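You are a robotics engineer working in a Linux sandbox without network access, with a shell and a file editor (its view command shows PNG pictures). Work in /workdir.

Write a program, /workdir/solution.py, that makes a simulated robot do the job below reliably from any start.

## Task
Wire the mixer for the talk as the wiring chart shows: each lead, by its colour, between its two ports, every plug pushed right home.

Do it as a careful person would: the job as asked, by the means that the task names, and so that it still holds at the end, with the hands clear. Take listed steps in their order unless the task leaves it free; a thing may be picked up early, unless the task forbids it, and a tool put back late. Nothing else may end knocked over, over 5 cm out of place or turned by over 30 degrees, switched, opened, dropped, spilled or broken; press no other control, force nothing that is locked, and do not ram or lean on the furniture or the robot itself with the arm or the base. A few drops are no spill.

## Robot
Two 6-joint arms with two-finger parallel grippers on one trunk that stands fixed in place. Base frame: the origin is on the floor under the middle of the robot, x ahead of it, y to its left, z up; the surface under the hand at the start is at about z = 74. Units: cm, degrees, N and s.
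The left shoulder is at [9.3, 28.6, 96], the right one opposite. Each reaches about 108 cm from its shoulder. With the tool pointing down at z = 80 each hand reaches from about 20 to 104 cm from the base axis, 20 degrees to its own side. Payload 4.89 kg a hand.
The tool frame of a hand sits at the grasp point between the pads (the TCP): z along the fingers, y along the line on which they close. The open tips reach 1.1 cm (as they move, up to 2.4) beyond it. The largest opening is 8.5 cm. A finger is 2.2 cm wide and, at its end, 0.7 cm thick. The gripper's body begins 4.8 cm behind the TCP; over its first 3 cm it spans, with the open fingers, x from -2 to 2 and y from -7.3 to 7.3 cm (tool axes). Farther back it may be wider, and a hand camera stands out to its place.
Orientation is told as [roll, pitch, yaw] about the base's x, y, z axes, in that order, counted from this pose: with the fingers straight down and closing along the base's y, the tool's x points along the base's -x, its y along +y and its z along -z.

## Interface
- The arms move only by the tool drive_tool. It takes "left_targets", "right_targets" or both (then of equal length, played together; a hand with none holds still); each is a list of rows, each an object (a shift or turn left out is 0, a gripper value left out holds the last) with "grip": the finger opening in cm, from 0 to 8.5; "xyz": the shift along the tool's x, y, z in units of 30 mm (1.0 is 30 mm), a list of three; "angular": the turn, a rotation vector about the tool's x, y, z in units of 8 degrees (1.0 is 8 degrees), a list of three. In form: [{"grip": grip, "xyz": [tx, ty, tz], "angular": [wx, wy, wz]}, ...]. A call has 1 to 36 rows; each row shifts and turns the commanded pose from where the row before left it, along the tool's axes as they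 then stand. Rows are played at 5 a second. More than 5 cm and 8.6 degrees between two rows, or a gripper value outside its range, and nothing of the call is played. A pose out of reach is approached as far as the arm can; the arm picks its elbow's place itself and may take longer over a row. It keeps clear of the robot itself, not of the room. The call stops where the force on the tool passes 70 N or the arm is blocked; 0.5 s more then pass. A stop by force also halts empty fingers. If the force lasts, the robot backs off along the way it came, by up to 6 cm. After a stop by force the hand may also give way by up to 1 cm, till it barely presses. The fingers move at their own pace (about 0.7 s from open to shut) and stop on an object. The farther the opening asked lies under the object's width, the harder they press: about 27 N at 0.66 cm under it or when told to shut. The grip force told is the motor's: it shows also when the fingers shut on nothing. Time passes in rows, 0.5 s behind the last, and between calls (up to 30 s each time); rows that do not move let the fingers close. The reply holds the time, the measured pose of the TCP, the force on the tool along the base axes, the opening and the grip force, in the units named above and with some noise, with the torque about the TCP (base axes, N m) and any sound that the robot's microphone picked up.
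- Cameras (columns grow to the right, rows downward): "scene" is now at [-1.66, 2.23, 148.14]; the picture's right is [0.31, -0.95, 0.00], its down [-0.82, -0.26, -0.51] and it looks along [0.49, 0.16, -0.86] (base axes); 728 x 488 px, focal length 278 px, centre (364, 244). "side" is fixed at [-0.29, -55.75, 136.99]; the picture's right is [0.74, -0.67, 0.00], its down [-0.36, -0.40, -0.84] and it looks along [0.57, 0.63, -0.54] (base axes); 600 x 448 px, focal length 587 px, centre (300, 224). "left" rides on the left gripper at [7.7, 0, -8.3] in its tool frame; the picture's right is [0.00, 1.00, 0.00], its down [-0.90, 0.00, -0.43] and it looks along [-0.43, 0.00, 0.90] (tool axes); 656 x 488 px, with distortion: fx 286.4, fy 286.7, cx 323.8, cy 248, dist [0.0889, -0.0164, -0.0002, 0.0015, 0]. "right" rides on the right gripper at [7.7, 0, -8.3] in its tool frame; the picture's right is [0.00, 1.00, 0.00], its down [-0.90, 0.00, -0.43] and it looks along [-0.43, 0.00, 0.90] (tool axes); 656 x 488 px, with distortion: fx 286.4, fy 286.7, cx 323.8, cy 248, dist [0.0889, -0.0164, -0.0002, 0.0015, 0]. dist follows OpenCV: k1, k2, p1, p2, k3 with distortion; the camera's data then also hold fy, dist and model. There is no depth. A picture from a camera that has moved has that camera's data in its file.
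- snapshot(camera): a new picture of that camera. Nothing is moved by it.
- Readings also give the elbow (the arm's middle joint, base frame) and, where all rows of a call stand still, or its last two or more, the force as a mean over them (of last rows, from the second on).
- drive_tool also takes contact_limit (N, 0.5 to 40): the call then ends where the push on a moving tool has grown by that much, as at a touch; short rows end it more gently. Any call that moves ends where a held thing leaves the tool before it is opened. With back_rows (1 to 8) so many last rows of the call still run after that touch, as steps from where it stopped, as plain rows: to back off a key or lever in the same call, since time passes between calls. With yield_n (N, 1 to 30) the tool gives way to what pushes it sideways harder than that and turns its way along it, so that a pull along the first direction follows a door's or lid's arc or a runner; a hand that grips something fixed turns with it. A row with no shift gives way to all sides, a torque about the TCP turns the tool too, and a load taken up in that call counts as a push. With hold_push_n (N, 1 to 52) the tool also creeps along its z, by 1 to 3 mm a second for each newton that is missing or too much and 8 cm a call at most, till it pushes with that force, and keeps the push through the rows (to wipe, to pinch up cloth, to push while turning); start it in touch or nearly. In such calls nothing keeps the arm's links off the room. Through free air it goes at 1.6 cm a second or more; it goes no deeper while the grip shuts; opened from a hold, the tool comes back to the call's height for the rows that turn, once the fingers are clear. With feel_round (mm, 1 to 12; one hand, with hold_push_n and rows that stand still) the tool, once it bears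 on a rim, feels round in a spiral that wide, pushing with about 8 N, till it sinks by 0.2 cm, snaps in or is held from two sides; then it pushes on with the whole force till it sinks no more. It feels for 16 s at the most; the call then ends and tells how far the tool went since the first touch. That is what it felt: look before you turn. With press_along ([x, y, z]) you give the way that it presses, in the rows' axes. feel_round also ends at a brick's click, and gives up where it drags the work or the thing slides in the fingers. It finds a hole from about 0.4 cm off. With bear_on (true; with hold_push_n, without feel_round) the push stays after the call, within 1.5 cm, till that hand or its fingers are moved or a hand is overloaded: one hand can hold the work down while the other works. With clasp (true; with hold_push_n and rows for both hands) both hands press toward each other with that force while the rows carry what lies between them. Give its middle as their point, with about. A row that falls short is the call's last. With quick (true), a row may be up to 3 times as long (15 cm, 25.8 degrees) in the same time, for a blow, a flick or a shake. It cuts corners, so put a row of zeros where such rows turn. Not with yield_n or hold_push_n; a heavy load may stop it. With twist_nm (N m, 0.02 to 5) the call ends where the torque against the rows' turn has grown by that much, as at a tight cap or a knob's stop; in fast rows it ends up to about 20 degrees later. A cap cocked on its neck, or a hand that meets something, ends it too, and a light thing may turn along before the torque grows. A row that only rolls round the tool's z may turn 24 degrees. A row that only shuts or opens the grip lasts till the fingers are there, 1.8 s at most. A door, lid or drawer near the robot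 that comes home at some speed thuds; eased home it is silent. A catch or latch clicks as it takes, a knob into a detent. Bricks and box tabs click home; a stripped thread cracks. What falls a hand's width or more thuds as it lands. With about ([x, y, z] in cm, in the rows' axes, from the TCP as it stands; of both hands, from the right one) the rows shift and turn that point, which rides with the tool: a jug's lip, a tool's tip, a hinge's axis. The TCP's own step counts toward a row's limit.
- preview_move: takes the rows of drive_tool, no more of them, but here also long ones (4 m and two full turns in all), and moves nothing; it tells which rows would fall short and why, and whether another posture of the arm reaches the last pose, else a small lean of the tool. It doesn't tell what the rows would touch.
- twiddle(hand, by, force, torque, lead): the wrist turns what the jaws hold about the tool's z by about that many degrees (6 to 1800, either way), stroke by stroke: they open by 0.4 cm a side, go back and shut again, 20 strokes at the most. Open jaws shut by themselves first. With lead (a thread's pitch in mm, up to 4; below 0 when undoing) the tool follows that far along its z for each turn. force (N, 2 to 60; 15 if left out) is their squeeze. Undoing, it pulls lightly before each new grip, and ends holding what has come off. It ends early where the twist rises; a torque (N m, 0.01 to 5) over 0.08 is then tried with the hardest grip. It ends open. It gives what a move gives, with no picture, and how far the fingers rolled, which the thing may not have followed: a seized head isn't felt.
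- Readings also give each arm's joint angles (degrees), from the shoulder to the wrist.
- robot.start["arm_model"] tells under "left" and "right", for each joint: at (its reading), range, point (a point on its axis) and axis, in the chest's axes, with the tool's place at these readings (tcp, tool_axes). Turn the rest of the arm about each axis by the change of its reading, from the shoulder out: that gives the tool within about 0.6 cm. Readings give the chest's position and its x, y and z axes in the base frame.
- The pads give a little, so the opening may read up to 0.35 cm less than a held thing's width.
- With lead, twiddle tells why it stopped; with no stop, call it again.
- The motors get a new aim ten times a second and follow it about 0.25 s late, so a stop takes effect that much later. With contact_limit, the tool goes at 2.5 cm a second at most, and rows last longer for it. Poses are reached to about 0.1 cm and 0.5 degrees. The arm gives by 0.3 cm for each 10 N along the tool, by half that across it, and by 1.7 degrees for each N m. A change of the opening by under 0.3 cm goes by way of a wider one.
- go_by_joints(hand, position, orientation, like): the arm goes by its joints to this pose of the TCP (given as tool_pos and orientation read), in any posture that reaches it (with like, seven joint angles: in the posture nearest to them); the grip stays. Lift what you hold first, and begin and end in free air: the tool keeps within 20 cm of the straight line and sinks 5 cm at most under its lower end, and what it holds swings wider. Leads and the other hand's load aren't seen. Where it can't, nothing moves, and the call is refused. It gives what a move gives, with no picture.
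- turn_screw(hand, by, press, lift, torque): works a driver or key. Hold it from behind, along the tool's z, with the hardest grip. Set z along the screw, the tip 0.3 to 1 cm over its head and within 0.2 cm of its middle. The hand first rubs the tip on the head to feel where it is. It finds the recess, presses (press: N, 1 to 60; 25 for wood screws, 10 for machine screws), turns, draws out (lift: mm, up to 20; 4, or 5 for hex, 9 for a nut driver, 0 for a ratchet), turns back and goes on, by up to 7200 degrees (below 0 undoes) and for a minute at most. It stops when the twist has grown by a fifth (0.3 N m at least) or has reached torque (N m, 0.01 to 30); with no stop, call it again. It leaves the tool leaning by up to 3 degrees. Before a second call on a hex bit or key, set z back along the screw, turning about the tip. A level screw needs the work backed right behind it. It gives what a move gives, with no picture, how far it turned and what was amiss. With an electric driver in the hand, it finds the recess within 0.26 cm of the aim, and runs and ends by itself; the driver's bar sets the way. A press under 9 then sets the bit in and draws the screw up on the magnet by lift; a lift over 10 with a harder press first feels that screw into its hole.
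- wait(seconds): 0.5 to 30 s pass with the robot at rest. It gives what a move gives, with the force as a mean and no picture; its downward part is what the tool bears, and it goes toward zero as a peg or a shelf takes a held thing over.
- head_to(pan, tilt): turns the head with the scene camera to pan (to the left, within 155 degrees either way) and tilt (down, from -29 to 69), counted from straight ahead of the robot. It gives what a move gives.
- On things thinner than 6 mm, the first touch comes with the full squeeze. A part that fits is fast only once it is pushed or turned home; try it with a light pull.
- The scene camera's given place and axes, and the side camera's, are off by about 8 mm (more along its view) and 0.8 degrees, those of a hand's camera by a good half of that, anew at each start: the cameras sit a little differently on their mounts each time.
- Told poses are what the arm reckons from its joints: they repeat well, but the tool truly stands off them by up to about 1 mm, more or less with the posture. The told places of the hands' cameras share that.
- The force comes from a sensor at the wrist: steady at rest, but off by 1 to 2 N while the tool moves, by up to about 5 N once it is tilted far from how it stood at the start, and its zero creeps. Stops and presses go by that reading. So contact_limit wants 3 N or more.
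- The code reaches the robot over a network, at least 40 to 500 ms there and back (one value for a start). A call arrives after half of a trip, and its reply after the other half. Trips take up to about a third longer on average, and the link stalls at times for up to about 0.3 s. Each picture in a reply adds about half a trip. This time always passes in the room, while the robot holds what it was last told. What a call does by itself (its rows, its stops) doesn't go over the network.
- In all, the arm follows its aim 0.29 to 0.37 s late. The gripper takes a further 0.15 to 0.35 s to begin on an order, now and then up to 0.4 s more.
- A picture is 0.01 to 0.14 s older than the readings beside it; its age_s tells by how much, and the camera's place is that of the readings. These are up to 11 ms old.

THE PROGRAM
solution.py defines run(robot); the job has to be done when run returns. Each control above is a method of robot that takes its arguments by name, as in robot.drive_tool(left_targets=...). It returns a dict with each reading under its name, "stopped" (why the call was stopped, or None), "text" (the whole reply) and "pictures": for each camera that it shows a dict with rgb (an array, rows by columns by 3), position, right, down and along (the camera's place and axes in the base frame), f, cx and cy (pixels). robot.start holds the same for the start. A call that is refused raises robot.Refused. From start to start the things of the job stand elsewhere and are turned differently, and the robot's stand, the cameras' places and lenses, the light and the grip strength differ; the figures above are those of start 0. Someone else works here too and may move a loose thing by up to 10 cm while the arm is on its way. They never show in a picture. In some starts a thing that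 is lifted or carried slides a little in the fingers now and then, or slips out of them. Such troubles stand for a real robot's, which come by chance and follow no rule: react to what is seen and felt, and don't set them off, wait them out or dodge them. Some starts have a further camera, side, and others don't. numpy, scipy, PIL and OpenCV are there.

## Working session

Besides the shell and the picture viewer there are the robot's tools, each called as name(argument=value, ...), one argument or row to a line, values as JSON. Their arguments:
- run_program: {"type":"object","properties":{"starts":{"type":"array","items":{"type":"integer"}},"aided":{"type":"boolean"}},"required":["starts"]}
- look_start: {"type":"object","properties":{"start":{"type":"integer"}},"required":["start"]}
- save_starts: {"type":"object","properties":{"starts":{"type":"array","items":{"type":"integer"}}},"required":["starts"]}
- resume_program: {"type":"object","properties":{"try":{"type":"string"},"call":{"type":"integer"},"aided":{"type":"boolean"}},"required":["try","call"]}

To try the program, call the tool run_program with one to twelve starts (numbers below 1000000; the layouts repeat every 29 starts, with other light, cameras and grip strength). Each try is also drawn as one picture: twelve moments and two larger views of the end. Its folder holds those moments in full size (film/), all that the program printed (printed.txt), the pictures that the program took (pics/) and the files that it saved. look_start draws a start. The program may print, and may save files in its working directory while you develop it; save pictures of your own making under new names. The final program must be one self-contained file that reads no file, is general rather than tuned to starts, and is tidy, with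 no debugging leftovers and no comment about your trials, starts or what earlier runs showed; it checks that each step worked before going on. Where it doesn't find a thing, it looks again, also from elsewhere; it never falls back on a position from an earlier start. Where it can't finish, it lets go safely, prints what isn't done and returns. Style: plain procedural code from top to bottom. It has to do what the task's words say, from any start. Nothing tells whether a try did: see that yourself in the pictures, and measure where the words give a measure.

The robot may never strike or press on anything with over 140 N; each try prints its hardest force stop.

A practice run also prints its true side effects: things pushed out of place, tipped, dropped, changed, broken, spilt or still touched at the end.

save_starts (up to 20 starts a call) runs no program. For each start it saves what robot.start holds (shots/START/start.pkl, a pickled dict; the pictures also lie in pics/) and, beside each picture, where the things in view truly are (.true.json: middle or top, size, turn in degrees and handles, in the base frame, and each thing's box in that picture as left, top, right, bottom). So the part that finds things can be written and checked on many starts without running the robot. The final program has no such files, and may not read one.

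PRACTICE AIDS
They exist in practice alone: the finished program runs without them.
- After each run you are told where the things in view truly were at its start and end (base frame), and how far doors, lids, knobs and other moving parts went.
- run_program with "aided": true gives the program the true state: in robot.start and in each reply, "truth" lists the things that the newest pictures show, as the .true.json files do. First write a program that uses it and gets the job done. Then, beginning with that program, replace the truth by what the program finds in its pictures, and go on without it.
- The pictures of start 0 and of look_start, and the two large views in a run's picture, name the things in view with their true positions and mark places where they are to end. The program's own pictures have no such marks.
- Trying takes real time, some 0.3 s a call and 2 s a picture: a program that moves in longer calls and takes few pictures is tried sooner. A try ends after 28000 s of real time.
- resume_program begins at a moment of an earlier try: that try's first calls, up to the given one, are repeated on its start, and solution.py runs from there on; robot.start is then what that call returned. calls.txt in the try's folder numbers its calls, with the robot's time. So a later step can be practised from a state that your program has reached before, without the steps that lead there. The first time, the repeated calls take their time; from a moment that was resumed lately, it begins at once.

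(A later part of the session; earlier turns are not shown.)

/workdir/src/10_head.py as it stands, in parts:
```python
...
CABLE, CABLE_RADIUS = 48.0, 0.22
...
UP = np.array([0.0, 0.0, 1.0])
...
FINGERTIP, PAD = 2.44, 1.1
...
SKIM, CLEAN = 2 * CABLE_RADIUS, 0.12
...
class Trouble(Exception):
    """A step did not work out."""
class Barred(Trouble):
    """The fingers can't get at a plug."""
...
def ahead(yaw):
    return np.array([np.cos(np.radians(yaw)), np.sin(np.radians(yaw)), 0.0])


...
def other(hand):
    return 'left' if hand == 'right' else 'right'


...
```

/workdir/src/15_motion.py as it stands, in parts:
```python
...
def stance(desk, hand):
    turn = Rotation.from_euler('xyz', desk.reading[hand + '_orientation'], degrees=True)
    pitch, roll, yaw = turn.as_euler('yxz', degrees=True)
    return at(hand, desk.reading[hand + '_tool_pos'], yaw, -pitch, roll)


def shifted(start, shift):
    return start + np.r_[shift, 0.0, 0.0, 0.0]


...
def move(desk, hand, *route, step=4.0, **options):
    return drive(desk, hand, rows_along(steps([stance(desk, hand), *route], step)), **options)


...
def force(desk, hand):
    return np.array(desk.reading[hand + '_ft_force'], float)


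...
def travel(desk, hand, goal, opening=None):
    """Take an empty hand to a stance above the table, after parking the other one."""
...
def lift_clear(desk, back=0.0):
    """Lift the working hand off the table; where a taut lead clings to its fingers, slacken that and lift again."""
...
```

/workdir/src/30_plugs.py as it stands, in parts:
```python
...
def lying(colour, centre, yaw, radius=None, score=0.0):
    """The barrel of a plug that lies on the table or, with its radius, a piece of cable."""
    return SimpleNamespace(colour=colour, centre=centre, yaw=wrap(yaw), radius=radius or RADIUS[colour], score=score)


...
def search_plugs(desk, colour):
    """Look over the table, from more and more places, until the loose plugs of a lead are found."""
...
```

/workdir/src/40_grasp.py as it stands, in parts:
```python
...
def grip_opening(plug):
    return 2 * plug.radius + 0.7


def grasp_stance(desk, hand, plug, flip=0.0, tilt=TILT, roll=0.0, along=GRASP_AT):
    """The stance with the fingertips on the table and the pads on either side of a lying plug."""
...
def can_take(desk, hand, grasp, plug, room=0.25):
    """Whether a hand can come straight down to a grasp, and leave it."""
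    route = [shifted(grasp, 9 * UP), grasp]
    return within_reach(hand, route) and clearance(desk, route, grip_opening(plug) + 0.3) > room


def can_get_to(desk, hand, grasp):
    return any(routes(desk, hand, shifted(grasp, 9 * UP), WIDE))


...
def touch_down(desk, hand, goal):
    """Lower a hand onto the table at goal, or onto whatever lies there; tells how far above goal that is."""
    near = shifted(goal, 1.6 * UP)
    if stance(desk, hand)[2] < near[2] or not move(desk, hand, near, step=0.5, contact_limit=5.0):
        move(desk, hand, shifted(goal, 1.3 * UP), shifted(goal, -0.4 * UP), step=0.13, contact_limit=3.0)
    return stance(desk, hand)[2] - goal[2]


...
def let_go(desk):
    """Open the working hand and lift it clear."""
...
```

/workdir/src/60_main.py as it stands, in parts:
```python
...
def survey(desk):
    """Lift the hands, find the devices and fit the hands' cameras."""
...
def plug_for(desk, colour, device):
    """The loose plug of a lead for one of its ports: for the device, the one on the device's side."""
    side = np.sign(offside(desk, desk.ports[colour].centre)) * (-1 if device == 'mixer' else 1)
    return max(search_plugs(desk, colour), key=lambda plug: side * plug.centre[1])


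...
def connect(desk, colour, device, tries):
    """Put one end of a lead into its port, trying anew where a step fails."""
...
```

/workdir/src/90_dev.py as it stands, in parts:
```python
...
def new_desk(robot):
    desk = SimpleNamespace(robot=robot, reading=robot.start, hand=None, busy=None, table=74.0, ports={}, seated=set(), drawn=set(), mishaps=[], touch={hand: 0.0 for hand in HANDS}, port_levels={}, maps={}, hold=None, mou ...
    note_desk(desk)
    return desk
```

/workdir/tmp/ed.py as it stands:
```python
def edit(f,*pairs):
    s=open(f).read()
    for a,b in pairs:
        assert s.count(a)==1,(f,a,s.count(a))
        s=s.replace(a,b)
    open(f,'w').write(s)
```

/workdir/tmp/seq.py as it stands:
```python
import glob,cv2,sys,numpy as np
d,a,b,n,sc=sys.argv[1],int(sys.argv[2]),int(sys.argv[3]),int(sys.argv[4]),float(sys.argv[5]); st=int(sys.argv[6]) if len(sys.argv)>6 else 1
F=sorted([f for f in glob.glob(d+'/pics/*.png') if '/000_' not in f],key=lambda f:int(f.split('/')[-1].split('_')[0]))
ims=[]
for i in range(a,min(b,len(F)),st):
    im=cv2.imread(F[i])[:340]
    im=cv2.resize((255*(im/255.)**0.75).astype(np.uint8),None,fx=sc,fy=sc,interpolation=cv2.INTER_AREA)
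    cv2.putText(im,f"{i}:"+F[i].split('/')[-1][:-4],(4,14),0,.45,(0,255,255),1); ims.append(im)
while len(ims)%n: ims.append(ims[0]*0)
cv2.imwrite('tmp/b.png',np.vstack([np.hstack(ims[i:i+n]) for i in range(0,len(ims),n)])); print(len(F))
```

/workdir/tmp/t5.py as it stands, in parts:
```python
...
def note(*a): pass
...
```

run_program(
  starts=[725006,754007,783008,812009,841010,870013,899021,928002,957005,986012,14520,43511],
)

```text
start 725006: the program ran to its end; ended at 982 s after 613 calls; force stops 0; side effects: none; picture: runs/037_start725006/film.png
truly, at the start (base frame, cm): yellow lead middle [51.9, -9.0, 74.3]; yellow plug middle [52.9, 17.3, 74.6], turned 174.0 degrees; yellow plug middle [50.8, -35.4, 74.6], turned 5.0 degrees; red lead middle [35.6, -11.2, 74.3]; red plug middle [36.4, 16.2, 74.7], turned -148.0 degrees; red plug middle [34.8, -38.6, 74.7], turned -74.0 degrees; blue lead middle [55.2, -1.1, 74.3]; blue plug middle [56.2, 26.3, 74.7], turned -161.0 degrees; blue plug middle [54.0, -28.5, 74.7], turned -7.0 degrees; green lead middle [40.3, -6.1, 74.3]; green plug middle [40.4, 21.2, 74.7], turned -169.0 degrees; green plug middle [40.2, -33.6, 74.7], turned -172.0 degrees; white lead middle [48.2, -21.5, 74.3]; white plug middle [46.1, 5.0, 74.6], turned -172.0 degrees; white plug middle [50.3, -48.0, 74.6], turned -169.0 degrees; guest microphone middle [66.0, 12.0, 84.6], turned -90.0 degrees
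truly, at the end (base frame, cm): yellow lead middle [45.8, 16.9, 75.8]; yellow plug middle [57.6, 31.9, 78.3], turned -44.0 degrees; yellow plug middle [58.1, 2.8, 78.3], turned -97.0 degrees; red lead middle [45.7, 11.9, 76.0]; red plug middle [60.4, 23.0, 78.3], turned -17.0 degrees; red plug middle [58.6, -1.8, 78.3], turned -97.0 degrees; blue lead middle [45.1, 2.2, 75.7]; blue plug middle [60.4, 12.0, 78.3], turned -9.0 degrees; blue plug middle [58.1, -6.2, 78.3], turned -97.0 degrees; green lead middle [44.8, -18.5, 75.8]; green plug middle [57.5, -10.7, 78.3], turned 139.0 degrees; green plug middle [60.5, -27.0, 78.3], turned 91.0 degrees; white lead middle [45.7, -29.8, 76.5]; white plug middle [56.2, -15.1, 78.3], turned 83.0 degrees; white plug middle [57.1, -40.1, 78.3], turned 147.0 degrees; label middle [49.8, -85.0, 81.5], turned -90.0 degrees
All five leads are wired as the chart shows.

start 754007: the program ran to its end; ended at 1312 s after 744 calls; force stops 0; side effects: none; picture: runs/037_start754007/film.png
truly, at the start (base frame, cm): yellow lead middle [45.4, 4.5, 74.3]; yellow plug middle [45.0, 30.9, 74.6], turned 176.0 degrees; yellow plug middle [45.6, -21.9, 74.6], turned 8.0 degrees; red lead middle [37.3, -6.9, 74.3]; red plug middle [32.2, 19.9, 74.7], turned -127.0 degrees; red plug middle [42.6, -33.7, 74.7], turned -106.0 degrees; blue lead middle [51.0, 5.5, 74.3]; blue plug middle [50.9, 32.9, 74.7], turned -159.0 degrees; blue plug middle [50.9, -21.9, 74.7], turned -5.0 degrees; green lead middle [37.2, 0.1, 74.3]; green plug middle [37.9, 26.4, 74.7], turned -143.0 degrees; green plug middle [34.1, -25.8, 74.7], turned -163.0 degrees; white lead middle [42.2, 1.8, 74.3]; white plug middle [41.8, 28.4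, 74.6], turned -177.0 degrees; white plug middle [42.5, -24.8, 74.6], turned -176.0 degrees; video camera middle [58.9, -32.5, 80.3], turned -90.0 degrees
truly, at the end (base frame, cm): yellow lead middle [40.0, 25.1, 75.7]; yellow plug middle [48.2, 43.3, 78.2], turned 37.0 degrees; yellow plug middle [54.3, 12.0, 78.3], turned -139.0 degrees; red lead middle [41.5, 20.4, 75.8]; red plug middle [54.7, 32.6, 78.3], turned -77.0 degrees; red plug middle [55.4, 7.5, 78.3], turned 138.0 degrees; blue lead middle [43.6, 7.2, 75.6]; blue plug middle [55.4, 22.2, 78.3], turned 63.0 degrees; blue plug middle [55.4, 3.0, 78.3], turned -90.0 degrees; green lead middle [41.8, -5.6, 76.3]; green plug middle [55.4, -1.5, 78.3], turned 89.0 degrees; green plug middle [53.3, -15.8, 78.3], turned 163.0 degrees; white lead middle [41.6, -20.4, 76.2]; white plug middle [54.6, -6.0, 78.3], turned 90.0 degrees; white plug middle [52.5, -29.7, 78.3], turned -85.0 degrees; label middle [44.8, -75.0, 81.5], turned -90.0 degrees
green lead: the fingers came down on something at the green plug
green lead: the fingers came down on something at the green plug
green lead: the fingers came down on something at the green plug
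All five leads are wired as the chart shows.

start 783008: the program ran to its end; ended at 1153 s after 671 calls; force stops 0; side effects: none; picture: runs/037_start783008/film.png
truly, at the start (base frame, cm): yellow lead middle [50.8, 6.0, 74.3]; yellow plug middle [50.6, 32.3, 74.6], turned 176.0 degrees; yellow plug middle [50.7, -20.4, 74.6], turned 8.0 degrees; red lead middle [36.3, 10.2, 74.3]; red plug middle [35.1, 37.6, 74.7], turned -144.0 degrees; red plug middle [37.4, -17.2, 74.7], turned -70.0 degrees; blue lead middle [55.9, 2.5, 74.3]; blue plug middle [55.5, 29.9, 74.7], turned -158.0 degrees; blue plug middle [56.2, -24.9, 74.7], turned -4.0 degrees; green lead middle [42.0, -2.4, 74.3]; green plug middle [43.1, 25.0, 74.7], turned -172.0 degrees; green plug middle [40.8, -29.7, 74.7], turned -174.0 degrees; white lead middle [48.5, -1.1, 74.3]; white plug middle [46.7, 25.4, 74.6], turned -173.0 degrees; white plug middle [50.2, -27.7, 74.6], turned -170.0 degrees; guest microphone middle [65.0, 21.6, 84.6], turned -78.0 degrees
truly, at the end (base frame, cm): yellow lead middle [43.6, 23.6, 75.8]; yellow plug middle [51.9, 41.7, 78.3], turned 2.0 degrees; yellow plug middle [58.3, 12.1, 78.3], turned -116.0 degrees; red lead middle [46.2, 21.1, 75.9]; red plug middle [60.4, 33.0, 78.3], turned 0.0 degrees; red plug middle [59.2, 7.6, 78.3], turned -170.0 degrees; blue lead middle [45.5, 8.5, 75.8]; blue plug middle [59.6, 20.4, 78.3], turned -15.0 degrees; blue plug middle [59.0, 3.1, 78.3], turned 173.0 degrees; green lead middle [45.2, -9.2, 76.0]; green plug middle [58.9, -1.4, 78.3], turned 87.0 degrees; green plug middle [60.2, -16.1, 78.3], turned 83.0 degrees; white lead middle [45.5, -19.7, 76.3]; white plug middle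 [57.9, -5.9, 78.3], turned 89.0 degrees; white plug middle [58.4, -31.1, 78.3], turned -131.0 degrees; label middle [49.8, -75.0, 81.5], turned -90.0 degrees
blue lead: the fingers did not shut on the blue lead alone
All five leads are wired as the chart shows.

start 812009: the program ran to its end; ended at 998 s after 625 calls; force stops 0; side effects: none; picture: runs/037_start812009/film.png
truly, at the start (base frame, cm): yellow lead middle [46.7, 9.9, 74.3]; yellow plug middle [47.0, 36.3, 74.6], turned 175.0 degrees; yellow plug middle [46.3, -16.5, 74.6], turned 7.0 degrees; red lead middle [29.6, 7.9, 74.3]; red plug middle [28.0, 35.2, 74.7], turned 7.0 degrees; red plug middle [31.8, -19.4, 74.7], turned 22.0 degrees; blue lead middle [48.8, -10.6, 74.3]; blue plug middle [51.2, 16.8, 74.7], turned -164.0 degrees; blue plug middle [46.3, -37.8, 74.7], turned -10.0 degrees; green lead middle [34.0, -3.6, 74.3]; green plug middle [38.6, 22.7, 74.7], turned -114.0 degrees; green plug middle [36.2, -30.7, 74.7], turned 170.0 degrees; white lead middle [37.6, -4.6, 74.2]; white plug middle [34.5, 21.8, 74.6], turned 164.0 degrees; white plug middle [40.6, -31.1, 74.6], turned 139.0 degrees; video camera middle [59.2, -38.9, 80.3], turned -92.0 degrees
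truly, at the end (base frame, cm): yellow lead middle [41.3, 21.3, 75.8]; yellow plug middle [53.1, 36.3, 78.2], turned 9.0 degrees; yellow plug middle [53.9, 7.7, 78.3], turned -176.0 degrees; red lead middle [39.6, 15.4, 75.9]; red plug middle [52.3, 27.1, 78.3], turned 65.0 degrees; red plug middle [54.5, 3.2, 78.3], turned -163.0 degrees; blue lead middle [40.1, 5.7, 75.6]; blue plug middle [53.6, 16.7, 78.3], turned 24.0 degrees; blue plug middle [54.1, -1.3, 78.3], turned -95.0 degrees; green lead middle [39.6, -14.9, 76.0]; green plug middle [53.7, -5.8, 78.3], turned 84.0 degrees; green plug middle [53.8, -22.4, 78.3], turned 154.0 degrees; white lead middle [40.1, -22.4, 76.0]; white plug middle [52.5, -10.2, 78.3], turned -15.0 degrees; white plug middle [52.9, -35.9, 78.3], turned -157.0 degrees; label middle [44.8, -80.0, 81.5], turned -90.0 degrees
All five leads are wired as the chart shows.

start 841010: the program ran to its end; ended at 1148 s after 702 calls; force stops 0; side effects: none; picture: runs/037_start841010/film.png
truly, at the start (base frame, cm): yellow lead middle [47.6, 7.2, 74.3]; yellow plug middle [45.3, 33.4, 74.6], turned -169.0 degrees; yellow plug middle [49.8, -19.1, 74.6], turned 27.0 degrees; red lead middle [34.3, 5.1, 74.3]; red plug middle [34.6, 32.5, 74.7], turned -156.0 degrees; red plug middle [34.0, -22.3, 74.7], turned -122.0 degrees; blue lead middle [53.6, -10.6, 74.3]; blue plug middle [53.8, 16.8, 74.7], turned -159.0 degrees; blue plug middle [53.2, -38.0, 74.7], turned -6.0 degrees; green lead middle [37.1, -6.8, 74.3]; green plug middle [29.8, 19.6, 74.7], turned -109.0 degrees; green plug middle [43.1, -33.6, 74.7], turned -171.0 degrees; white lead middle [41.7, -4.6, 74.4]; white plug middle [44.2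, 21.8, 74.6], turned -179.0 degrees; white plug middle [39.2, -31.1, 74.6], turned -2.0 degrees; host microphone middle [63.1, 27.5, 84.6], turned -90.0 degrees
truly, at the end (base frame, cm): yellow lead middle [46.8, 20.7, 75.9]; yellow plug middle [57.8, 37.3, 78.3], turned -56.0 degrees; yellow plug middle [59.4, 7.0, 78.3], turned -106.0 degrees; red lead middle [45.4, 13.8, 75.8]; red plug middle [57.5, 27.5, 78.3], turned 47.0 degrees; red plug middle [60.4, 2.5, 78.3], turned -135.0 degrees; blue lead middle [46.0, 4.8, 75.7]; blue plug middle [58.9, 16.6, 78.3], turned 4.0 degrees; blue plug middle [60.4, -2.0, 78.3], turned -110.0 degrees; green lead middle [44.9, -15.9, 75.8]; green plug middle [60.4, -6.5, 78.3], turned -89.0 degrees; green plug middle [58.3, -22.8, 78.3], turned -136.0 degrees; white lead middle [46.9, -20.3, 76.0]; white plug middle [59.6, -11.0, 78.3], turned 46.0 degrees; white plug middle [57.7, -35.9, 78.3], turned 92.0 degrees; label middle [49.8, -80.0, 81.5], turned -90.0 degrees
All five leads are wired as the chart shows.

start 870013: the program ran to its end; ended at 1609 s after 923 calls; force stops 0; side effects: none; picture: runs/037_start870013/film.png
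truly, at the start (base frame, cm): yellow lead middle [62.0, 14.2, 74.2]; yellow plug middle [66.8, 40.1, 74.6], turned 8.0 degrees; yellow plug middle [57.0, -11.7, 74.6], turned 164.0 degrees; red lead middle [34.9, -0.2, 74.3]; red plug middle [32.5, 27.1, 74.7], turned -142.0 degrees; red plug middle [37.3, -27.5, 74.7], turned -68.0 degrees; blue lead middle [53.1, -8.8, 74.3]; blue plug middle [52.1, 18.6, 74.7], turned -153.0 degrees; blue plug middle [53.9, -36.1, 74.7], turned -8.0 degrees; green lead middle [43.1, -7.7, 74.3]; green plug middle [43.5, 19.7, 74.7], turned -170.0 degrees; green plug middle [42.6, -35.1, 74.7], turned -173.0 degrees; white lead middle [49.8, 5.8, 74.3]; white plug middle [47.3, 32.2, 74.6], turned -178.0 degrees; white plug middle [49.5, -20.6, 74.6], turned 4.0 degrees; guest microphone middle [63.2, 17.2, 84.7], turned -88.0 degrees
truly, at the end (base frame, cm): yellow lead middle [50.3, 21.2, 77.1]; yellow plug middle [49.3, 36.7, 78.3], turned -79.0 degrees; yellow plug middle [59.2, 7.4, 78.3], turned -94.0 degrees; red lead middle [46.4, 16.8, 76.2]; red plug middle [60.0, 28.6, 78.3], turned -24.0 degrees; red plug middle [60.0, 2.8, 78.3], turned 86.0 degrees; blue lead middle [44.4, 6.8, 75.6]; blue plug middle [57.0, 17.4, 78.3], turned 35.0 degrees; blue plug middle [59.7, -1.7, 78.3], turned -94.0 degrees; green lead middle [44.3, -14.1, 77.3]; green plug middle [59.5, -6.2, 78.3], turned 87.0 degrees; green plug middle [57.9, -22.6, 78.3], turned -132.0 degrees; white lead middle [45.3, -24.9, 76.3]; white plug middle [58.4, -10.6, 78.3], turned 87.0 degrees; white plug middle [56.3, -36.5, 78.3], turned -159.0 degrees; label middle [49.8, -80.0, 81.5], turned -90.0 degrees
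yellow lead: the yellow lead is caught
yellow lead: the yellow lead is caught
All five leads are wired as the chart shows.

start 899021: the program ran to its end; ended at 1153 s after 675 calls; force stops 0; side effects: none; picture: runs/037_start899021/film.png
truly, at the start (base frame, cm): yellow lead middle [44.8, 10.5, 74.3]; yellow plug middle [44.7, 36.8, 74.6], turned 18.0 degrees; yellow plug middle [43.7, -15.8, 74.6], turned -3.0 degrees; red lead middle [33.1, -12.3, 74.3]; red plug middle [28.8, 14.8, 74.7], turned 0.0 degrees; red plug middle [37.2, -39.4, 74.7], turned -134.0 degrees; blue lead middle [42.0, -5.1, 74.3]; blue plug middle [40.2, 22.1, 74.7], turned -148.0 degrees; blue plug middle [41.0, -32.4, 74.7], turned -11.0 degrees; green lead middle [35.5, 9.1, 74.3]; green plug middle [35.1, 36.3, 74.7], turned -172.0 degrees; green plug middle [35.7, -18.1, 74.7], turned -2.0 degrees; white lead middle [35.9, -4.7, 74.4]; white plug middle [36.0, 20.0, 74.6], turned 22.0 degrees; white plug middle [26.8, -28.9, 74.6], turned 169.0 degrees; wiring chart middle [75.9, -18.4, 87.3], turned -90.0 degrees
truly, at the end (base frame, cm): yellow lead middle [37.6, 20.9, 75.9]; yellow plug middle [49.4, 6.4, 78.3], turned -178.0 degrees; red lead middle [36.2, 13.9, 75.8]; red plug middle [49.6, 26.8, 78.3], turned 64.0 degrees; red plug middle [50.3, 1.9, 78.3], turned 117.0 degrees; blue lead middle [35.4, 2.9, 75.6]; blue plug middle [47.5, 15.4, 78.3], turned 68.0 degrees; blue plug middle [50.2, -2.6, 78.3], turned -123.0 degrees; green lead middle [35.5, -14.4, 76.2]; green plug middle [50.1, -7.1, 78.3], turned 88.0 degrees; green plug middle [49.3, -21.8, 78.3], turned 116.0 degrees; white lead middle [35.6, -23.6, 76.0]; white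 plug middle [49.2, -11.6, 78.3], turned -91.0 degrees; white plug middle [47.8, -36.5, 78.3], turned -95.0 degrees; label middle [39.8, -80.0, 81.5], turned -90.0 degrees; label feeder middle [44.1, -80.0, 77.7], turned -90.0 degrees
red lead: the fingers came down on something at the red plug
All five leads are wired as the chart shows.

start 928002: the program ran to its end; ended at 3031 s after 1688 calls; force stops 0; side effects: none; picture: runs/037_start928002/film.png
truly, at the start (base frame, cm): yellow lead middle [47.0, 1.4, 74.4]; yellow plug middle [41.8, 27.2, 74.6], turned -73.0 degrees; yellow plug middle [52.2, -24.2, 74.6], turned -68.0 degrees; red lead middle [39.9, 9.3, 74.3]; red plug middle [45.5, 36.2, 74.7], turned -179.0 degrees; red plug middle [34.4, -17.5, 74.7], turned 81.0 degrees; blue lead middle [56.5, 3.7, 74.3]; blue plug middle [56.0, 31.1, 74.7], turned -158.0 degrees; blue plug middle [56.8, -23.7, 74.7], turned -4.0 degrees; green lead middle [47.2, -9.1, 74.3]; green plug middle [42.7, 17.8, 74.7], turned 5.0 degrees; green plug middle [52.6, -35.9, 74.7], turned -179.0 degrees; white lead middle [44.7, -7.2, 74.3]; white plug middle [45.1, 19.1, 74.6], turned 174.0 degrees; white plug middle [48.5, -32.2, 74.6], turned 29.0 degrees; headphone amplifier middle [66.0, -17.0, 78.5], turned -90.0 degrees
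truly, at the end (base frame, cm): yellow lead middle [49.8, 19.4, 75.9]; yellow plug middle [54.8, 40.5, 78.3], turned 43.0 degrees; yellow plug middle [59.3, 11.9, 78.2], turned 94.0 degrees; red lead middle [50.4, 15.8, 75.9]; red plug middle [58.1, 32.8, 78.3], turned 43.0 degrees; red plug middle [60.4, 7.4, 78.3], turned -166.0 degrees; blue lead middle [56.3, 4.9, 75.8]; blue plug middle [52.9, 26.1, 74.7], turned -150.0 degrees; blue plug middle [60.4, 3.0, 78.3], turned 114.0 degrees; green lead middle [49.9, -5.0, 76.2]; green plug middle [60.5, -1.5, 78.3], turned -90.0 degrees; green plug middle [60.5, -17.0, 78.3], turned 142.0 degrees; white lead middle [53.1, -12.0, 77.2]; white plug middle [59.7, -6.0, 78.3], turned 91.0 degrees; white plug middle [58.2, -31.8, 78.3], turned 86.0 degrees; label middle [49.8, -75.0, 81.5], turned -90.0 degrees
 white plug
white lead: the fingers came down on something at the white plug
white lead: the fingers came down on something at the white plug
green lead: the fingers came down on something at the green plug
green lead: the fingers came down on something at the green plug
green lead: the fingers came down on something at the green plug
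green lead: the fingers came down on something at the green plug
green lead: the green lead is caught
green lead: the fingers came down on something at the green plug
blue lead: the blue plug does not lie where it can be taken
blue lead: the blue plug and its cable lie out of reach of the fingers
blue lead: the blue plug does not lie where it can be taken
blue lead: the blue plug and its cable lie out of reach of the fingers
blue lead: the blue plug does not lie where it can be taken
blue lead: the blue plug and its cable lie out of reach of the fingers
blue lead: the fingers came down on something at the blue plug
blue lead: the fingers came down on something at the blue plug
blue lead: the fingers came down on something at the blue plug
blue lead: the fingers came down on something at the blue plug
blue lead: the fingers came down on something at the blue plug
blue lead: the fingers came down on something at the blue plug
white lead: the fingers came down on something at the white plug
white lead: the fingers came down on something at the white plug
white lead: the fingers did not shut on the white lead alone
white lead: the fingers came down on something at the white plug
white lead: the fingers came down on something at the white plug
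white lead: the fingers came down on something at the white plug
green lead: the fingers came down on something at the green plug
green lead: the fingers came down on something at the green plug
green lead: the fingers came down on something at the green plug
green lead: the fingers came down on something at the green plug
green lead: the fingers came down on something at the green plug
green lead: the fingers came down on something at the green plug
blue lead: the blue plug does not lie where it can be taken
blue lead: the blue plug and its cable lie out of reach of the fingers
blue lead: the blue plug does not lie where it can be taken
blue lead: the blue plug and its cable lie out of reach of the fingers
blue lead: the blue plug does not lie where it can be taken
blue lead: the blue plug and its cable lie out of reach of the fingers
Not done: the blue lead is not in the guest microphone.

start 957005: the program ran to its end; ended at 1491 s after 859 calls; force stops 0; side effects: none; picture: runs/037_start957005/film.png
truly, at the start (base frame, cm): yellow lead middle [40.2, 19.8, 74.3]; yellow plug middle [39.0, 46.1, 74.6], turned 155.0 degrees; yellow plug middle [38.3, -6.4, 74.6], turned -12.0 degrees; red lead middle [27.4, 6.2, 74.3]; red plug middle [28.8, 33.5, 74.7], turned -154.0 degrees; red plug middle [26.0, -21.2, 74.7], turned -115.0 degrees; blue lead middle [46.1, 12.7, 74.3]; blue plug middle [46.1, 40.1, 74.7], turned -159.0 degrees; blue plug middle [46.0, -14.7, 74.7], turned -5.0 degrees; green lead middle [35.7, -3.6, 74.3]; green plug middle [29.9, 23.2, 74.7], turned -157.0 degrees; green plug middle [41.4, -30.4, 74.7], turned -157.0 degrees; white lead middle [42.8, 5.2, 74.3]; white plug middle [43.2, 31.8, 74.6], turned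 -177.0 degrees; white plug middle [42.2, -21.4, 74.6], turned 178.0 degrees; host microphone middle [53.7, 37.1, 84.6], turned -94.0 degrees
truly, at the end (base frame, cm): yellow lead middle [36.0, 29.9, 75.9]; yellow plug middle [48.2, 46.9, 78.3], turned 33.0 degrees; yellow plug middle [47.3, 16.5, 78.2], turned 162.0 degrees; red lead middle [34.9, 25.1, 75.9]; red plug middle [48.1, 37.4, 78.3], turned 29.0 degrees; red plug middle [48.6, 12.1, 78.3], turned -123.0 degrees; blue lead middle [35.6, 15.1, 75.8]; blue plug middle [49.4, 26.5, 78.3], turned -90.0 degrees; blue plug middle [48.8, 7.6, 78.3], turned 141.0 degrees; green lead middle [34.4, -4.3, 77.1]; green plug middle [49.0, 3.1, 78.3], turned 93.0 degrees; green plug middle [49.0, -12.7, 78.3], turned -166.0 degrees; white lead middle [37.1, -16.9, 76.7]; white plug middle [48.5, -1.5, 78.3], turned 94.0 degrees; white plug middle [49.7, -27.0, 78.3], turned -110.0 degrees; label middle [39.8, -70.0, 81.5], turned -90.0 degrees
blue lead: the blue plug does not lie where it can be taken
blue lead: the blue plug and its cable lie out of reach of the fingers
blue lead: the blue plug is not to be seen from close by
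blue lead: the blue plug and its cable lie out of reach of the fingers
blue lead: the blue plug is not to be seen from close by
blue lead: the blue plug and its cable lie out of reach of the fingers
blue lead: found no way for the blue plug
All five leads are wired as the chart shows.

start 986012: the program ran to its end; ended at 1227 s after 747 calls; force stops 0; side effects: none; picture: runs/037_start986012/film.png
truly, at the start (base frame, cm): yellow lead middle [42.4, -13.5, 74.3]; yellow plug middle [43.3, 12.8, 74.6], turned 177.0 degrees; yellow plug middle [46.3, -39.1, 74.6], turned -69.0 degrees; red lead middle [29.2, -3.0, 74.3]; red plug middle [31.0, 22.9, 74.7], turned -151.0 degrees; red plug middle [26.4, -29.6, 74.7], turned -128.0 degrees; blue lead middle [45.0, -23.0, 74.3]; blue plug middle [44.2, 4.4, 74.7], turned 139.0 degrees; blue plug middle [45.8, -50.3, 74.7], turned -6.0 degrees; green lead middle [30.0, -4.9, 74.3]; green plug middle [26.1, 22.1, 74.7], turned -148.0 degrees; green plug middle [33.9, -32.0, 74.7], turned -149.0 degrees; white lead middle [38.0, -24.4, 74.3]; white plug middle [39.1, 1.9, 74.6], turned 173.0 degrees; white plug middle [40.2, -50.8, 74.6], turned -70.0 degrees; guest microphone middle [53.7, 6.8, 84.6], turned -88.0 degrees
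truly, at the end (base frame, cm): yellow lead middle [32.4, 10.2, 75.9]; yellow plug middle [40.1, 27.4, 78.3], turned 136.0 degrees; yellow plug middle [47.3, -2.9, 78.3], turned -114.0 degrees; red lead middle [34.6, 6.8, 75.9]; red plug middle [48.6, 18.2, 78.3], turned 44.0 degrees; red plug middle [47.9, -7.5, 78.3], turned -97.0 degrees; blue lead middle [33.7, -4.2, 75.8]; blue plug middle [48.1, 6.6, 78.3], turned -57.0 degrees; blue plug middle [47.3, -12.0, 78.3], turned 122.0 degrees; green lead middle [33.7, -21.6, 76.0]; green plug middle [46.9, -16.5, 78.3], turned 83.0 degrees; green plug middle [48.7, -32.1, 78.3], turned 124.0 degrees; white lead middle [34.2, -33.2, 76.2]; white plug middle [45.6, -20.9, 78.3], turned 84.0 degrees; white plug middle [48.4, -45.1, 78.3], turned -142.0 degrees; video camera middle [54.5, -48.4, 80.3], turned -95.0 degrees
blue lead: the blue plug does not lie where it can be taken
blue lead: the blue plug and its cable lie out of reach of the fingers
yellow lead: the yellow plug sits askew in the fingers
All five leads are wired as the chart shows.

start 14520: the program ran to its end; ended at 1353 s after 827 calls; force stops 0; side effects: none; picture: runs/037_start14520/film.png
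truly, at the start (base frame, cm): yellow lead middle [42.4, 6.5, 74.3]; yellow plug middle [45.5, 32.7, 74.6], turned -173.0 degrees; yellow plug middle [39.4, -19.6, 74.6], turned -168.0 degrees; red lead middle [32.3, 8.2, 74.3]; red plug middle [36.6, 35.3, 74.7], turned -155.0 degrees; red plug middle [28.1, -18.9, 74.7], turned -108.0 degrees; blue lead middle [43.6, -4.8, 74.3]; blue plug middle [44.8, 22.1, 74.7], turned -68.0 degrees; blue plug middle [41.1, -31.4, 74.7], turned -94.0 degrees; green lead middle [32.9, -13.5, 74.3]; green plug middle [34.6, 13.9, 74.7], turned 175.0 degrees; green plug middle [33.0, -40.9, 74.7], turned 0.0 degrees; white lead middle [42.4, -15.5, 74.4]; white plug middle [36.1, 9.9, 74.6], turned -165.0 degrees; white plug middle [41.7, -41.3, 74.6], turned -16.0 degrees; guest microphone middle [55.0, 16.9, 84.6], turned -76.0 degrees
truly, at the end (base frame, cm): yellow lead middle [37.1, 20.9, 76.0]; yellow plug middle [48.3, 37.7, 78.3], turned -30.0 degrees; yellow plug middle [49.4, 7.0, 78.3], turned -111.0 degrees; red lead middle [36.1, 17.1, 75.7]; red plug middle [47.5, 28.1, 78.3], turned 77.0 degrees; red plug middle [50.3, 2.5, 78.3], turned 147.0 degrees; blue lead middle [37.6, 1.6, 75.7]; blue plug middle [49.7, 15.6, 78.3], turned 71.0 degrees; blue plug middle [50.4, -2.0, 78.3], turned -168.0 degrees; green lead middle [34.8, -14.4, 76.3]; green plug middle [50.4, -6.5, 78.3], turned -90.0 degrees; green plug middle [48.0, -22.1, 78.3], turned 97.0 degrees; white lead middle [36.9, -26.3, 76.6]; white plug middle [49.6, -11.0, 78.3], turned 90.0 degrees; white plug middle [47.7, -36.9, 78.3], turned 94.0 degrees; label middle [39.8, -80.0, 81.5], turned -90.0 degrees
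yellow lead: the yellow plug does not lie where it can be taken
yellow lead: the fingers came down on something at the yellow plug
blue lead: the blue plug does not lie where it can be taken
blue lead: the blue plug and its cable lie out of reach of the fingers
yellow lead: the yellow plug does not lie where it can be taken
yellow lead: the fingers did not shut on the yellow lead alone
yellow lead: the fingers did not shut on the yellow lead alone
green lead: the fingers came down on something at the green plug
All five leads are wired as the chart shows.

start 43511: the program ran to its end; ended at 1473 s after 900 calls; force stops 0; side effects: none; picture: runs/037_start43511/film.png
truly, at the start (base frame, cm): yellow lead middle [42.1, -6.9, 74.3]; yellow plug middle [46.9, 18.9, 74.6], turned -177.0 degrees; yellow plug middle [37.2, -32.7, 74.6], turned -179.0 degrees; red lead middle [28.0, -0.1, 74.3]; red plug middle [30.2, 27.2, 74.7], turned -151.0 degrees; red plug middle [25.9, -27.4, 74.7], turned -77.0 degrees; blue lead middle [50.3, -2.0, 74.3]; blue plug middle [50.2, 25.4, 74.7], turned -157.0 degrees; blue plug middle [50.2, -29.4, 74.7], turned -6.0 degrees; green lead middle [35.9, -13.2, 74.3]; green plug middle [37.2, 14.1, 74.7], turned -173.0 degrees; green plug middle [34.5, -40.6, 74.7], turned -176.0 degrees; white lead middle [39.5, 1.6, 74.3]; white plug middle [38.7, 28.2, 74.6], turned -172.0 degrees; white plug middle [42.7, -24.7, 74.6], turned -34.0 degrees; headphone amplifier middle [59.6, -22.0, 78.5], turned -90.0 degrees
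truly, at the end (base frame, cm): yellow lead middle [40.2, 21.4, 76.0]; yellow plug middle [49.0, 37.7, 78.3], turned -48.0 degrees; yellow plug middle [54.0, 6.0, 78.3], turned -125.0 degrees; red lead middle [41.0, 13.3, 75.8]; red plug middle [54.1, 26.8, 78.3], turned -33.0 degrees; red plug middle [55.1, 1.5, 78.3], turned 158.0 degrees; blue lead middle [39.3, 3.7, 75.5]; blue plug middle [50.4, 15.9, 78.3], turned -68.0 degrees; blue plug middle [55.1, -3.0, 78.3], turned -90.0 degrees; green lead middle [41.1, -13.5, 75.9]; green plug middle [55.1, -7.5, 78.3], turned 91.0 degrees; green plug middle [55.3, -21.9, 78.3], turned 171.0 degrees; white lead middle [40.6, -23.7, 76.2]; white plug middle [54.3, -12.0, 78.3], turned -92.0 degrees; white plug middle [53.0, -35.5, 78.3], turned 86.0 degrees; label middle [44.8, -80.0, 81.5], turned -90.0 degrees
yellow lead: the fingers came down on something at the yellow plug
yellow lead: the fingers came down on something at the yellow plug
yellow lead: the fingers came down on something at the yellow plug
yellow lead: the fingers came down on something at the yellow plug
yellow lead: the fingers came down on something at the yellow plug
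white lead: the fingers came down on something at the white plug
white lead: the fingers did not shut on the white lead alone
All five leads are wired as the chart shows.
```

```bash
cd /workdir; cp solution.py tmp/solution_v037.py; head -30 runs/037_start928002/printed.txt | uniq -c; python3 tmp/seq.py runs/037_start928002 20 28 4 0.7 1
```

```text
      1 blue lead: the blue plug does not lie where it can be taken
      1 blue lead: the blue plug and its cable lie out of reach of the fingers
      1 blue lead: the blue plug does not lie where it can be taken
      1 blue lead: the blue plug and its cable lie out of reach of the fingers
      1 blue lead: the blue plug does not lie where it can be taken
      1 blue lead: the blue plug and its cable lie out of reach of the fingers
      6 blue lead: the fingers came down on something at the blue plug
      1 white lead: the fingers came down on something at the white plug
      1 white lead: the white plug and its cable lie out of reach of the fingers
      4 white lead: the fingers came down on something at the white plug
      4 green lead: the fingers came down on something at the green plug
      1 green lead: the green lead is caught
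      1 green lead: the fingers came down on something at the green plug
      1 blue lead: the blue plug does not lie where it can be taken
      1 blue lead: the blue plug and its cable lie out of reach of the fingers
      1 blue lead: the blue plug does not lie where it can be taken
      1 blue lead: the blue plug and its cable lie out of reach of the fingers
      1 blue lead: the blue plug does not lie where it can be taken
      1 blue lead: the blue plug and its cable lie out of reach of the fingers
287
```

View /workdir/tmp/b.png

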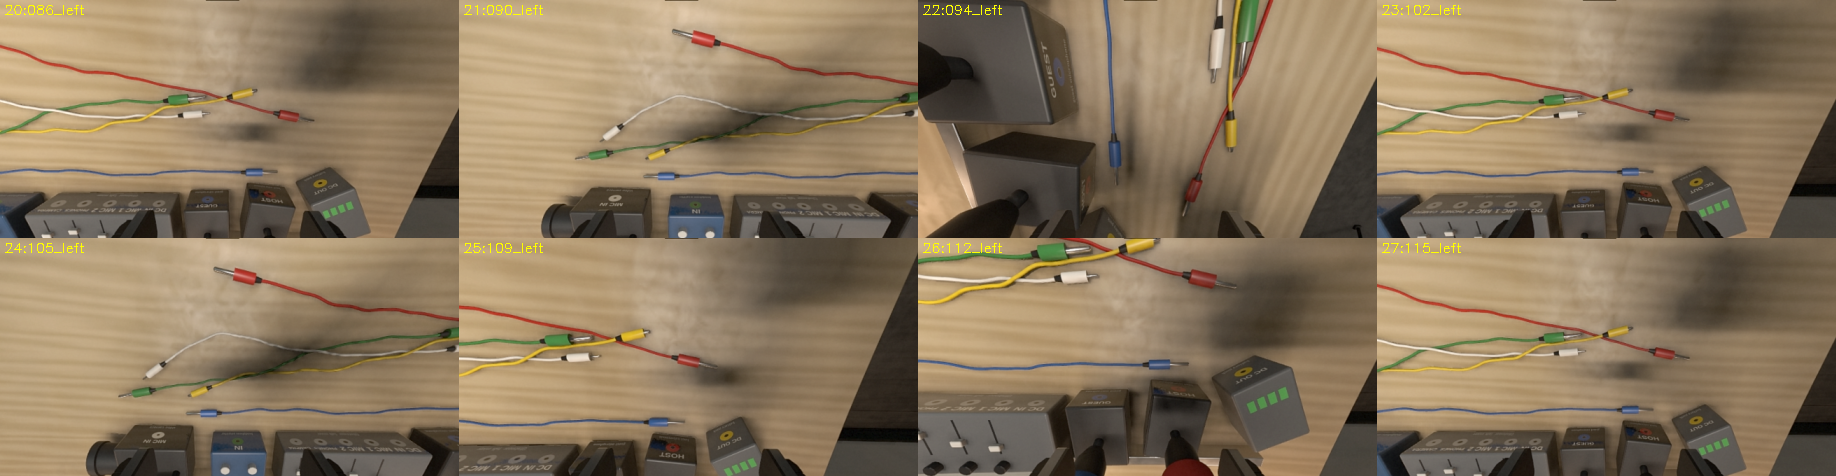

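```bash
cd /workdir && python3 tmp/seq.py runs/037_start928002 62 110 4 0.6 4; python3 - <<'E'
import glob,json
F=sorted([f for f in glob.glob('/workdir/runs/037_start928002/pics/*.png') if '/000_' not in f],key=lambda f:int(f.split('/')[-1].split('_')[0]))
print([f.split('/')[-1][:-4] for f in F[20:30]])
E
grep -n snapshot runs/037_start928002/calls.txt | sed -n '21,28p' | tr '\n' ';'
```

```text
287
['086_left', '090_left', '094_left', '102_left', '105_left', '109_left', '112_left', '115_left', '119_left', '122_left']
72:72 115.1 s snapshot;75:75 121.1 s snapshot;78:78 136.8 s snapshot;84:84 150.2 s snapshot;87:87 154.2 s snapshot;90:90 159.8 s snapshot;93:93 162.2 s snapshot;96:96 165.2 s snapshot;
```

View /workdir/tmp/b.png

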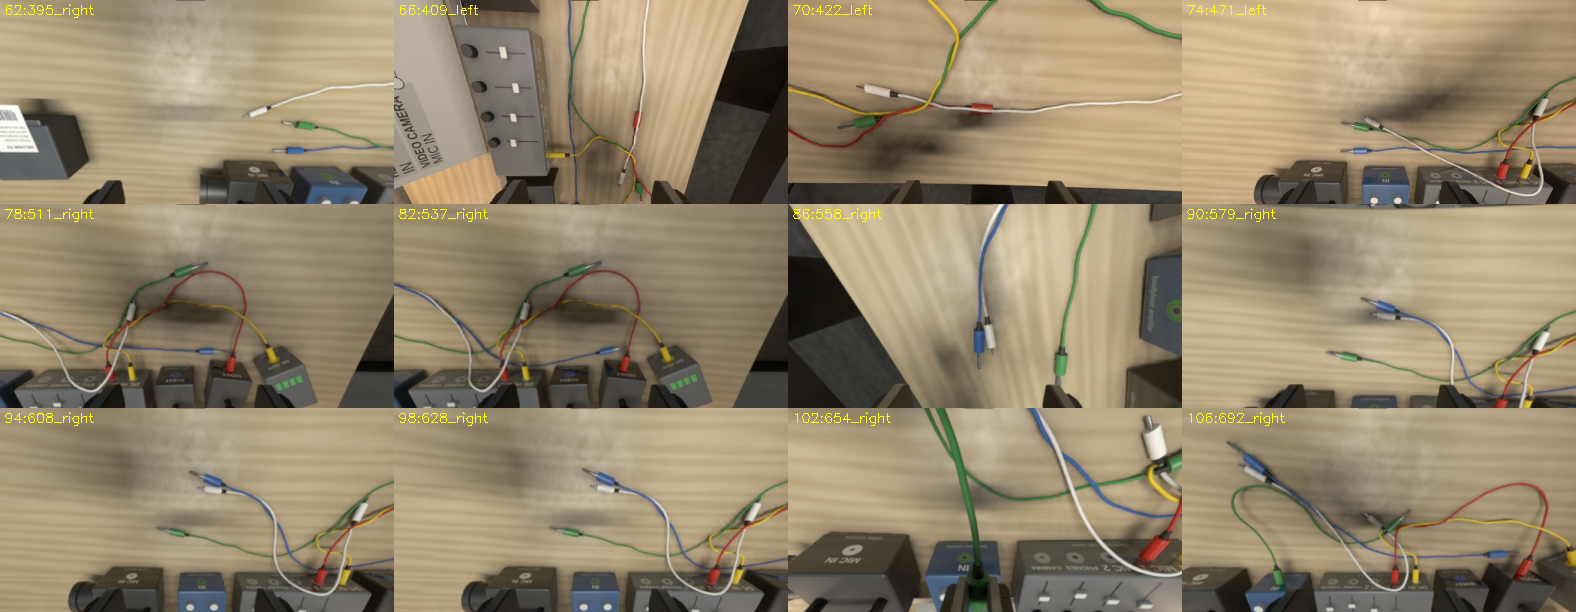

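```bash
cd /workdir && grep -n "def drag_plug" -A28 src/40_grasp.py | cut -c1-200; cat build.sh; cat tmp/resume.py; sed -n 1,60p src/90_dev.py
```

```text
195:def drag_plug(desk, plug):
196-    """Draw a plug that the fingers can't get at into the open by its cable, the further the nearer it lies to the robot."""
197-    outward = max(40.0 - plug.centre[0], 0.0)
198-    places = plug.centre + [[outward - 9.0, 5.0, 23.0], [outward + 1.0, -2.0, 23.0]]
199-    second, table = (look_down(desk, desk.hand, np.r_[place, 0.0, 0.0, 0.0], 0.1, CABLE_RADIUS) for place in places)
200-    pieces = cable_pieces(table, second, plug) if table and second else []
201-    inward = np.clip((desk.ports['mixer'].centre[0] - 17.0 - plug.centre[0]) / 8, -0.8, 0.8) * ahead(0)
202-    pieces.sort(key=lambda piece: mishaps_near(desk, piece.centre, 3.0))
203-    for piece, hand, flip in product(pieces, (desk.hand, other(desk.hand)), (0, 180)):
204-        grasp = grasp_stance(desk, hand, piece, flip, 0.0, 0.0, 0.0)
205-        if not can_take(desk, hand, grasp, piece) or not can_get_to(desk, hand, grasp):
206-            continue
207-        x, y, _ = (piece.centre - plug.centre) / np.linalg.norm(piece.centre - plug.centre) + inward
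208-        for length, turn in product((10.0 + 0.4 * outward, 8.0), (0, 20, -20, 40, -40, 60, -60)):
209-            way = length * ahead(np.degrees(np.arctan2(y, x)) + turn)
210-            route = [shifted(grasp, 1.5 * UP), shifted(grasp, 1.5 * UP + way)]
211-            end = piece.centre + way
212-            if (way @ (piece.centre - plug.centre) > 0 and (on_table(table, end) or on_table(second, end))
213-                    and within_reach(hand, route) and clearance(desk, route, 1.5) > 0.2):
214-                note('drag', plug.colour, piece.centre, piece.yaw, piece.score, way)
215-                pick_up(desk, hand, piece, grasp)
216-                move(desk, hand, *route, step=1.0, contact_limit=5.0)
217-                return let_go(desk)
218-    raise Trouble(f'the {plug.colour} plug and its cable lie out of reach of the fingers')
219-
220-
221-def back_out(desk, table, plug, hold):
222-    """Draw a plug that was just taken out from under any lead that crosses its pin."""
223-    tip = BARREL / 2 + PIN[plug.colour]
#!/bin/bash
# build.sh [extra file]: dev build
cd /workdir; cat src/[1-8]*.py src/90_dev.py $1 > solution.py; python3 -m py_compile solution.py && wc -l solution.py
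# resume.py RUN callno : writes tmp/r1.py that rebuilds the desk from the last picture logged at or before that call
import sys,pickle,numpy as np
L=pickle.load(open(f'runs/{sys.argv[1]}/log.pkl','rb')); n=int(sys.argv[2])
e=[e for e in L if e["n"]<=n][-1]
if n<50: e=dict(e,ports=[x for x in L if x["n"]>n][0]["ports"],table=[x for x in L if x["n"]>n][0]["table"])
mounts={h:[x['mount'] for x in L if x['cam']==h and x['mount'] is not None][-1].tolist() for h in ('left','right')}
import re
notes=open(f'runs/{sys.argv[1]}/notes.txt').read()
lev={h:float(z) for h,z in re.findall(r'calibrate (\w+) .* z ([\d.]+) n',notes)}
drawn=set(c for c,d in e['seated'] if c in('green','white'))
body=sys.argv[3] if len(sys.argv)>3 else 'job(desk)'
open('tmp/r1.py','w').write(f'''

def run(robot):
    desk = new_desk(robot)
    _N[0] = {n}
    desk.hand, desk.table, desk.seated, desk.drawn, desk.port_levels = {e['cam']!r}, {float(e['table'])}, {e['seated']!r}, {drawn!r}, {lev!r}
    desk.ports = {{k: SimpleNamespace(centre=np.array(c), yaw=y) for k, (c, y) in { {k:(v[0].tolist(),float(v[1])) for k,v in e['ports'].items()} !r}.items()}}
    desk.mounts = {{k: np.array(v) for k, v in {mounts!r}.items()}}
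    {body}
    print('seated', len(desk.seated))
''')
print(e['n'],e['cam'],e['seated'])


# ---- dev only
import pickle as _pickle, time as _time
_LOG = []
_DESK = []
def _fmt(a):
    if isinstance(a, (np.ndarray, float, np.floating)): return str(np.round(a, 2).tolist())
    return str(a)
def note(*a):
    t = _DESK[0].reading.get('clock', 0) if _DESK else 0
    with open('notes.txt', 'a') as f: f.write(f'[{t:.0f}s #{_N[0]}] ' + ' '.join(_fmt(x) for x in a) + '\n')
_N = [0]
class _Spy:
    def __init__(self, robot): self._r = robot
    def __getattr__(self, k):
        v = getattr(self._r, k)
        if k in ('drive_tool', 'snapshot', 'wait', 'preview_move', 'head_to', 'go_by_joints'):
            def f(*a, **kw):
                r = v(*a, **kw); _N[0] += 1
                if k == 'snapshot':
                    cam = kw['camera']; d = _DESK[0]
                    _LOG.append(dict(n=_N[0], cam=cam, pic={q: w for q, w in r['pictures'][cam].items() if q != 'rgb'}, truth=r.get('truth'), mount=d.mounts.get(cam), table=d.table,
                                     ports={q: (w.centre.copy(), w.yaw) for q, w in d.ports.items() if w}, seated=set(d.seated), reading={q: w for q, w in d.reading.items() if q not in ('pictures', 'arm_model', 'truth')}))
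                    _pickle.dump(_LOG, open('log.pkl', 'wb'))
                elif k != 'preview_move' or 'short' in r['text']:
                    with open('replies.txt', 'a') as fh: fh.write(f'#{_N[0]} {k} ' + str({q: (w if 'targets' not in q else len(w)) for q, w in kw.items()}) + ' ' + r['text'].replace('\n', ' | ') + '\n')
                return r
            return f
        return v
def note_desk(desk):
    desk.robot = _Spy(desk.robot); _DESK.append(desk)
def new_desk(robot):
    desk = SimpleNamespace(robot=robot, reading=robot.start, hand=None, busy=None, table=74.0, ports={}, seated=set(), drawn=set(), mishaps=[], touch={hand: 0.0 for hand in HANDS}, port_levels={}, maps={}, hold=None, mounts={hand: np.zeros(6) for hand in HANDS})
    note_desk(desk)
    return desk
```

```bash
cd /workdir && python3 - <<'E'
import sys
sys.path.insert(0,'tmp')
from ed import edit
edit('src/40_grasp.py',
("""                return let_go(desk)
    raise Trouble(f'the {plug.colour} plug and its cable lie out of reach of the fingers')
""","""                return let_go(desk)
    rake_cable(desk, plug, pieces)
"""),
("""def drag_plug(desk, plug):
""",'''def rake_cable(desk, plug, pieces):
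    """Draw a cable that lies too near the devices to be gripped away from them, with the fingertips set down behind it."""
    for gap, piece, hand in product((0.65, 0.35), pieces, (desk.hand, other(desk.hand))):
        yaw = piece.yaw % 180 - 90
        behind = lying(plug.colour, piece.centre + (PAD + gap) * ahead(yaw), yaw, CABLE_RADIUS)
        start, stroke = grasp_stance(desk, hand, behind, along=0.0), -7.0 * ahead(yaw)
        if (abs(yaw) < 45 and can_take(desk, hand, start, behind) and can_take(desk, hand, shifted(start, stroke), behind)
                and can_get_to(desk, hand, start)):
            travel(desk, hand, shifted(start, 9 * UP), grip_opening(behind))
            move(desk, hand, shifted(start, 4.5 * UP))
            desk.maps = {}
            desk.mishaps.append(piece.centre)
            above = touch_down(desk, hand, start) - desk.touch[hand]
            note('rake', plug.colour, piece.centre, yaw, gap, 'above', above)
            if above > SKIM:
                raise Barred(f'the fingers came down on something at the {plug.colour} cable')
            start = shifted(stance(desk, hand), 0.1 * UP)
            move(desk, hand, start, shifted(start, stroke), step=0.5, contact_limit=5.0)
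            note('raked', (stance(desk, hand) - start)[:3], force(desk, hand))
            return lift_clear(desk)
    raise Trouble(f'the {plug.colour} plug and its cable lie out of reach of the fingers')


def drag_plug(desk, plug):
'''))
E
cat > tmp/r1.py <<'E'


def run(robot):
    desk = new_desk(robot)
    survey(desk)
    def turn(colour):
        return desk.ports['mixer'].centre[0] - plug_for(desk, colour, colour).centre[0]
    leads = sorted(['yellow', 'red', 'blue'], key=turn)
    print(leads)
    for colour in leads[:2 if leads[0] != 'blue' else 1]:
        connect(desk, colour, colour, 2)
    desk.maps = {}
    search_plugs(desk, 'red')
    print(desk.seated)
E
./build.sh tmp/r1.py
```

```text
1570 solution.py
```

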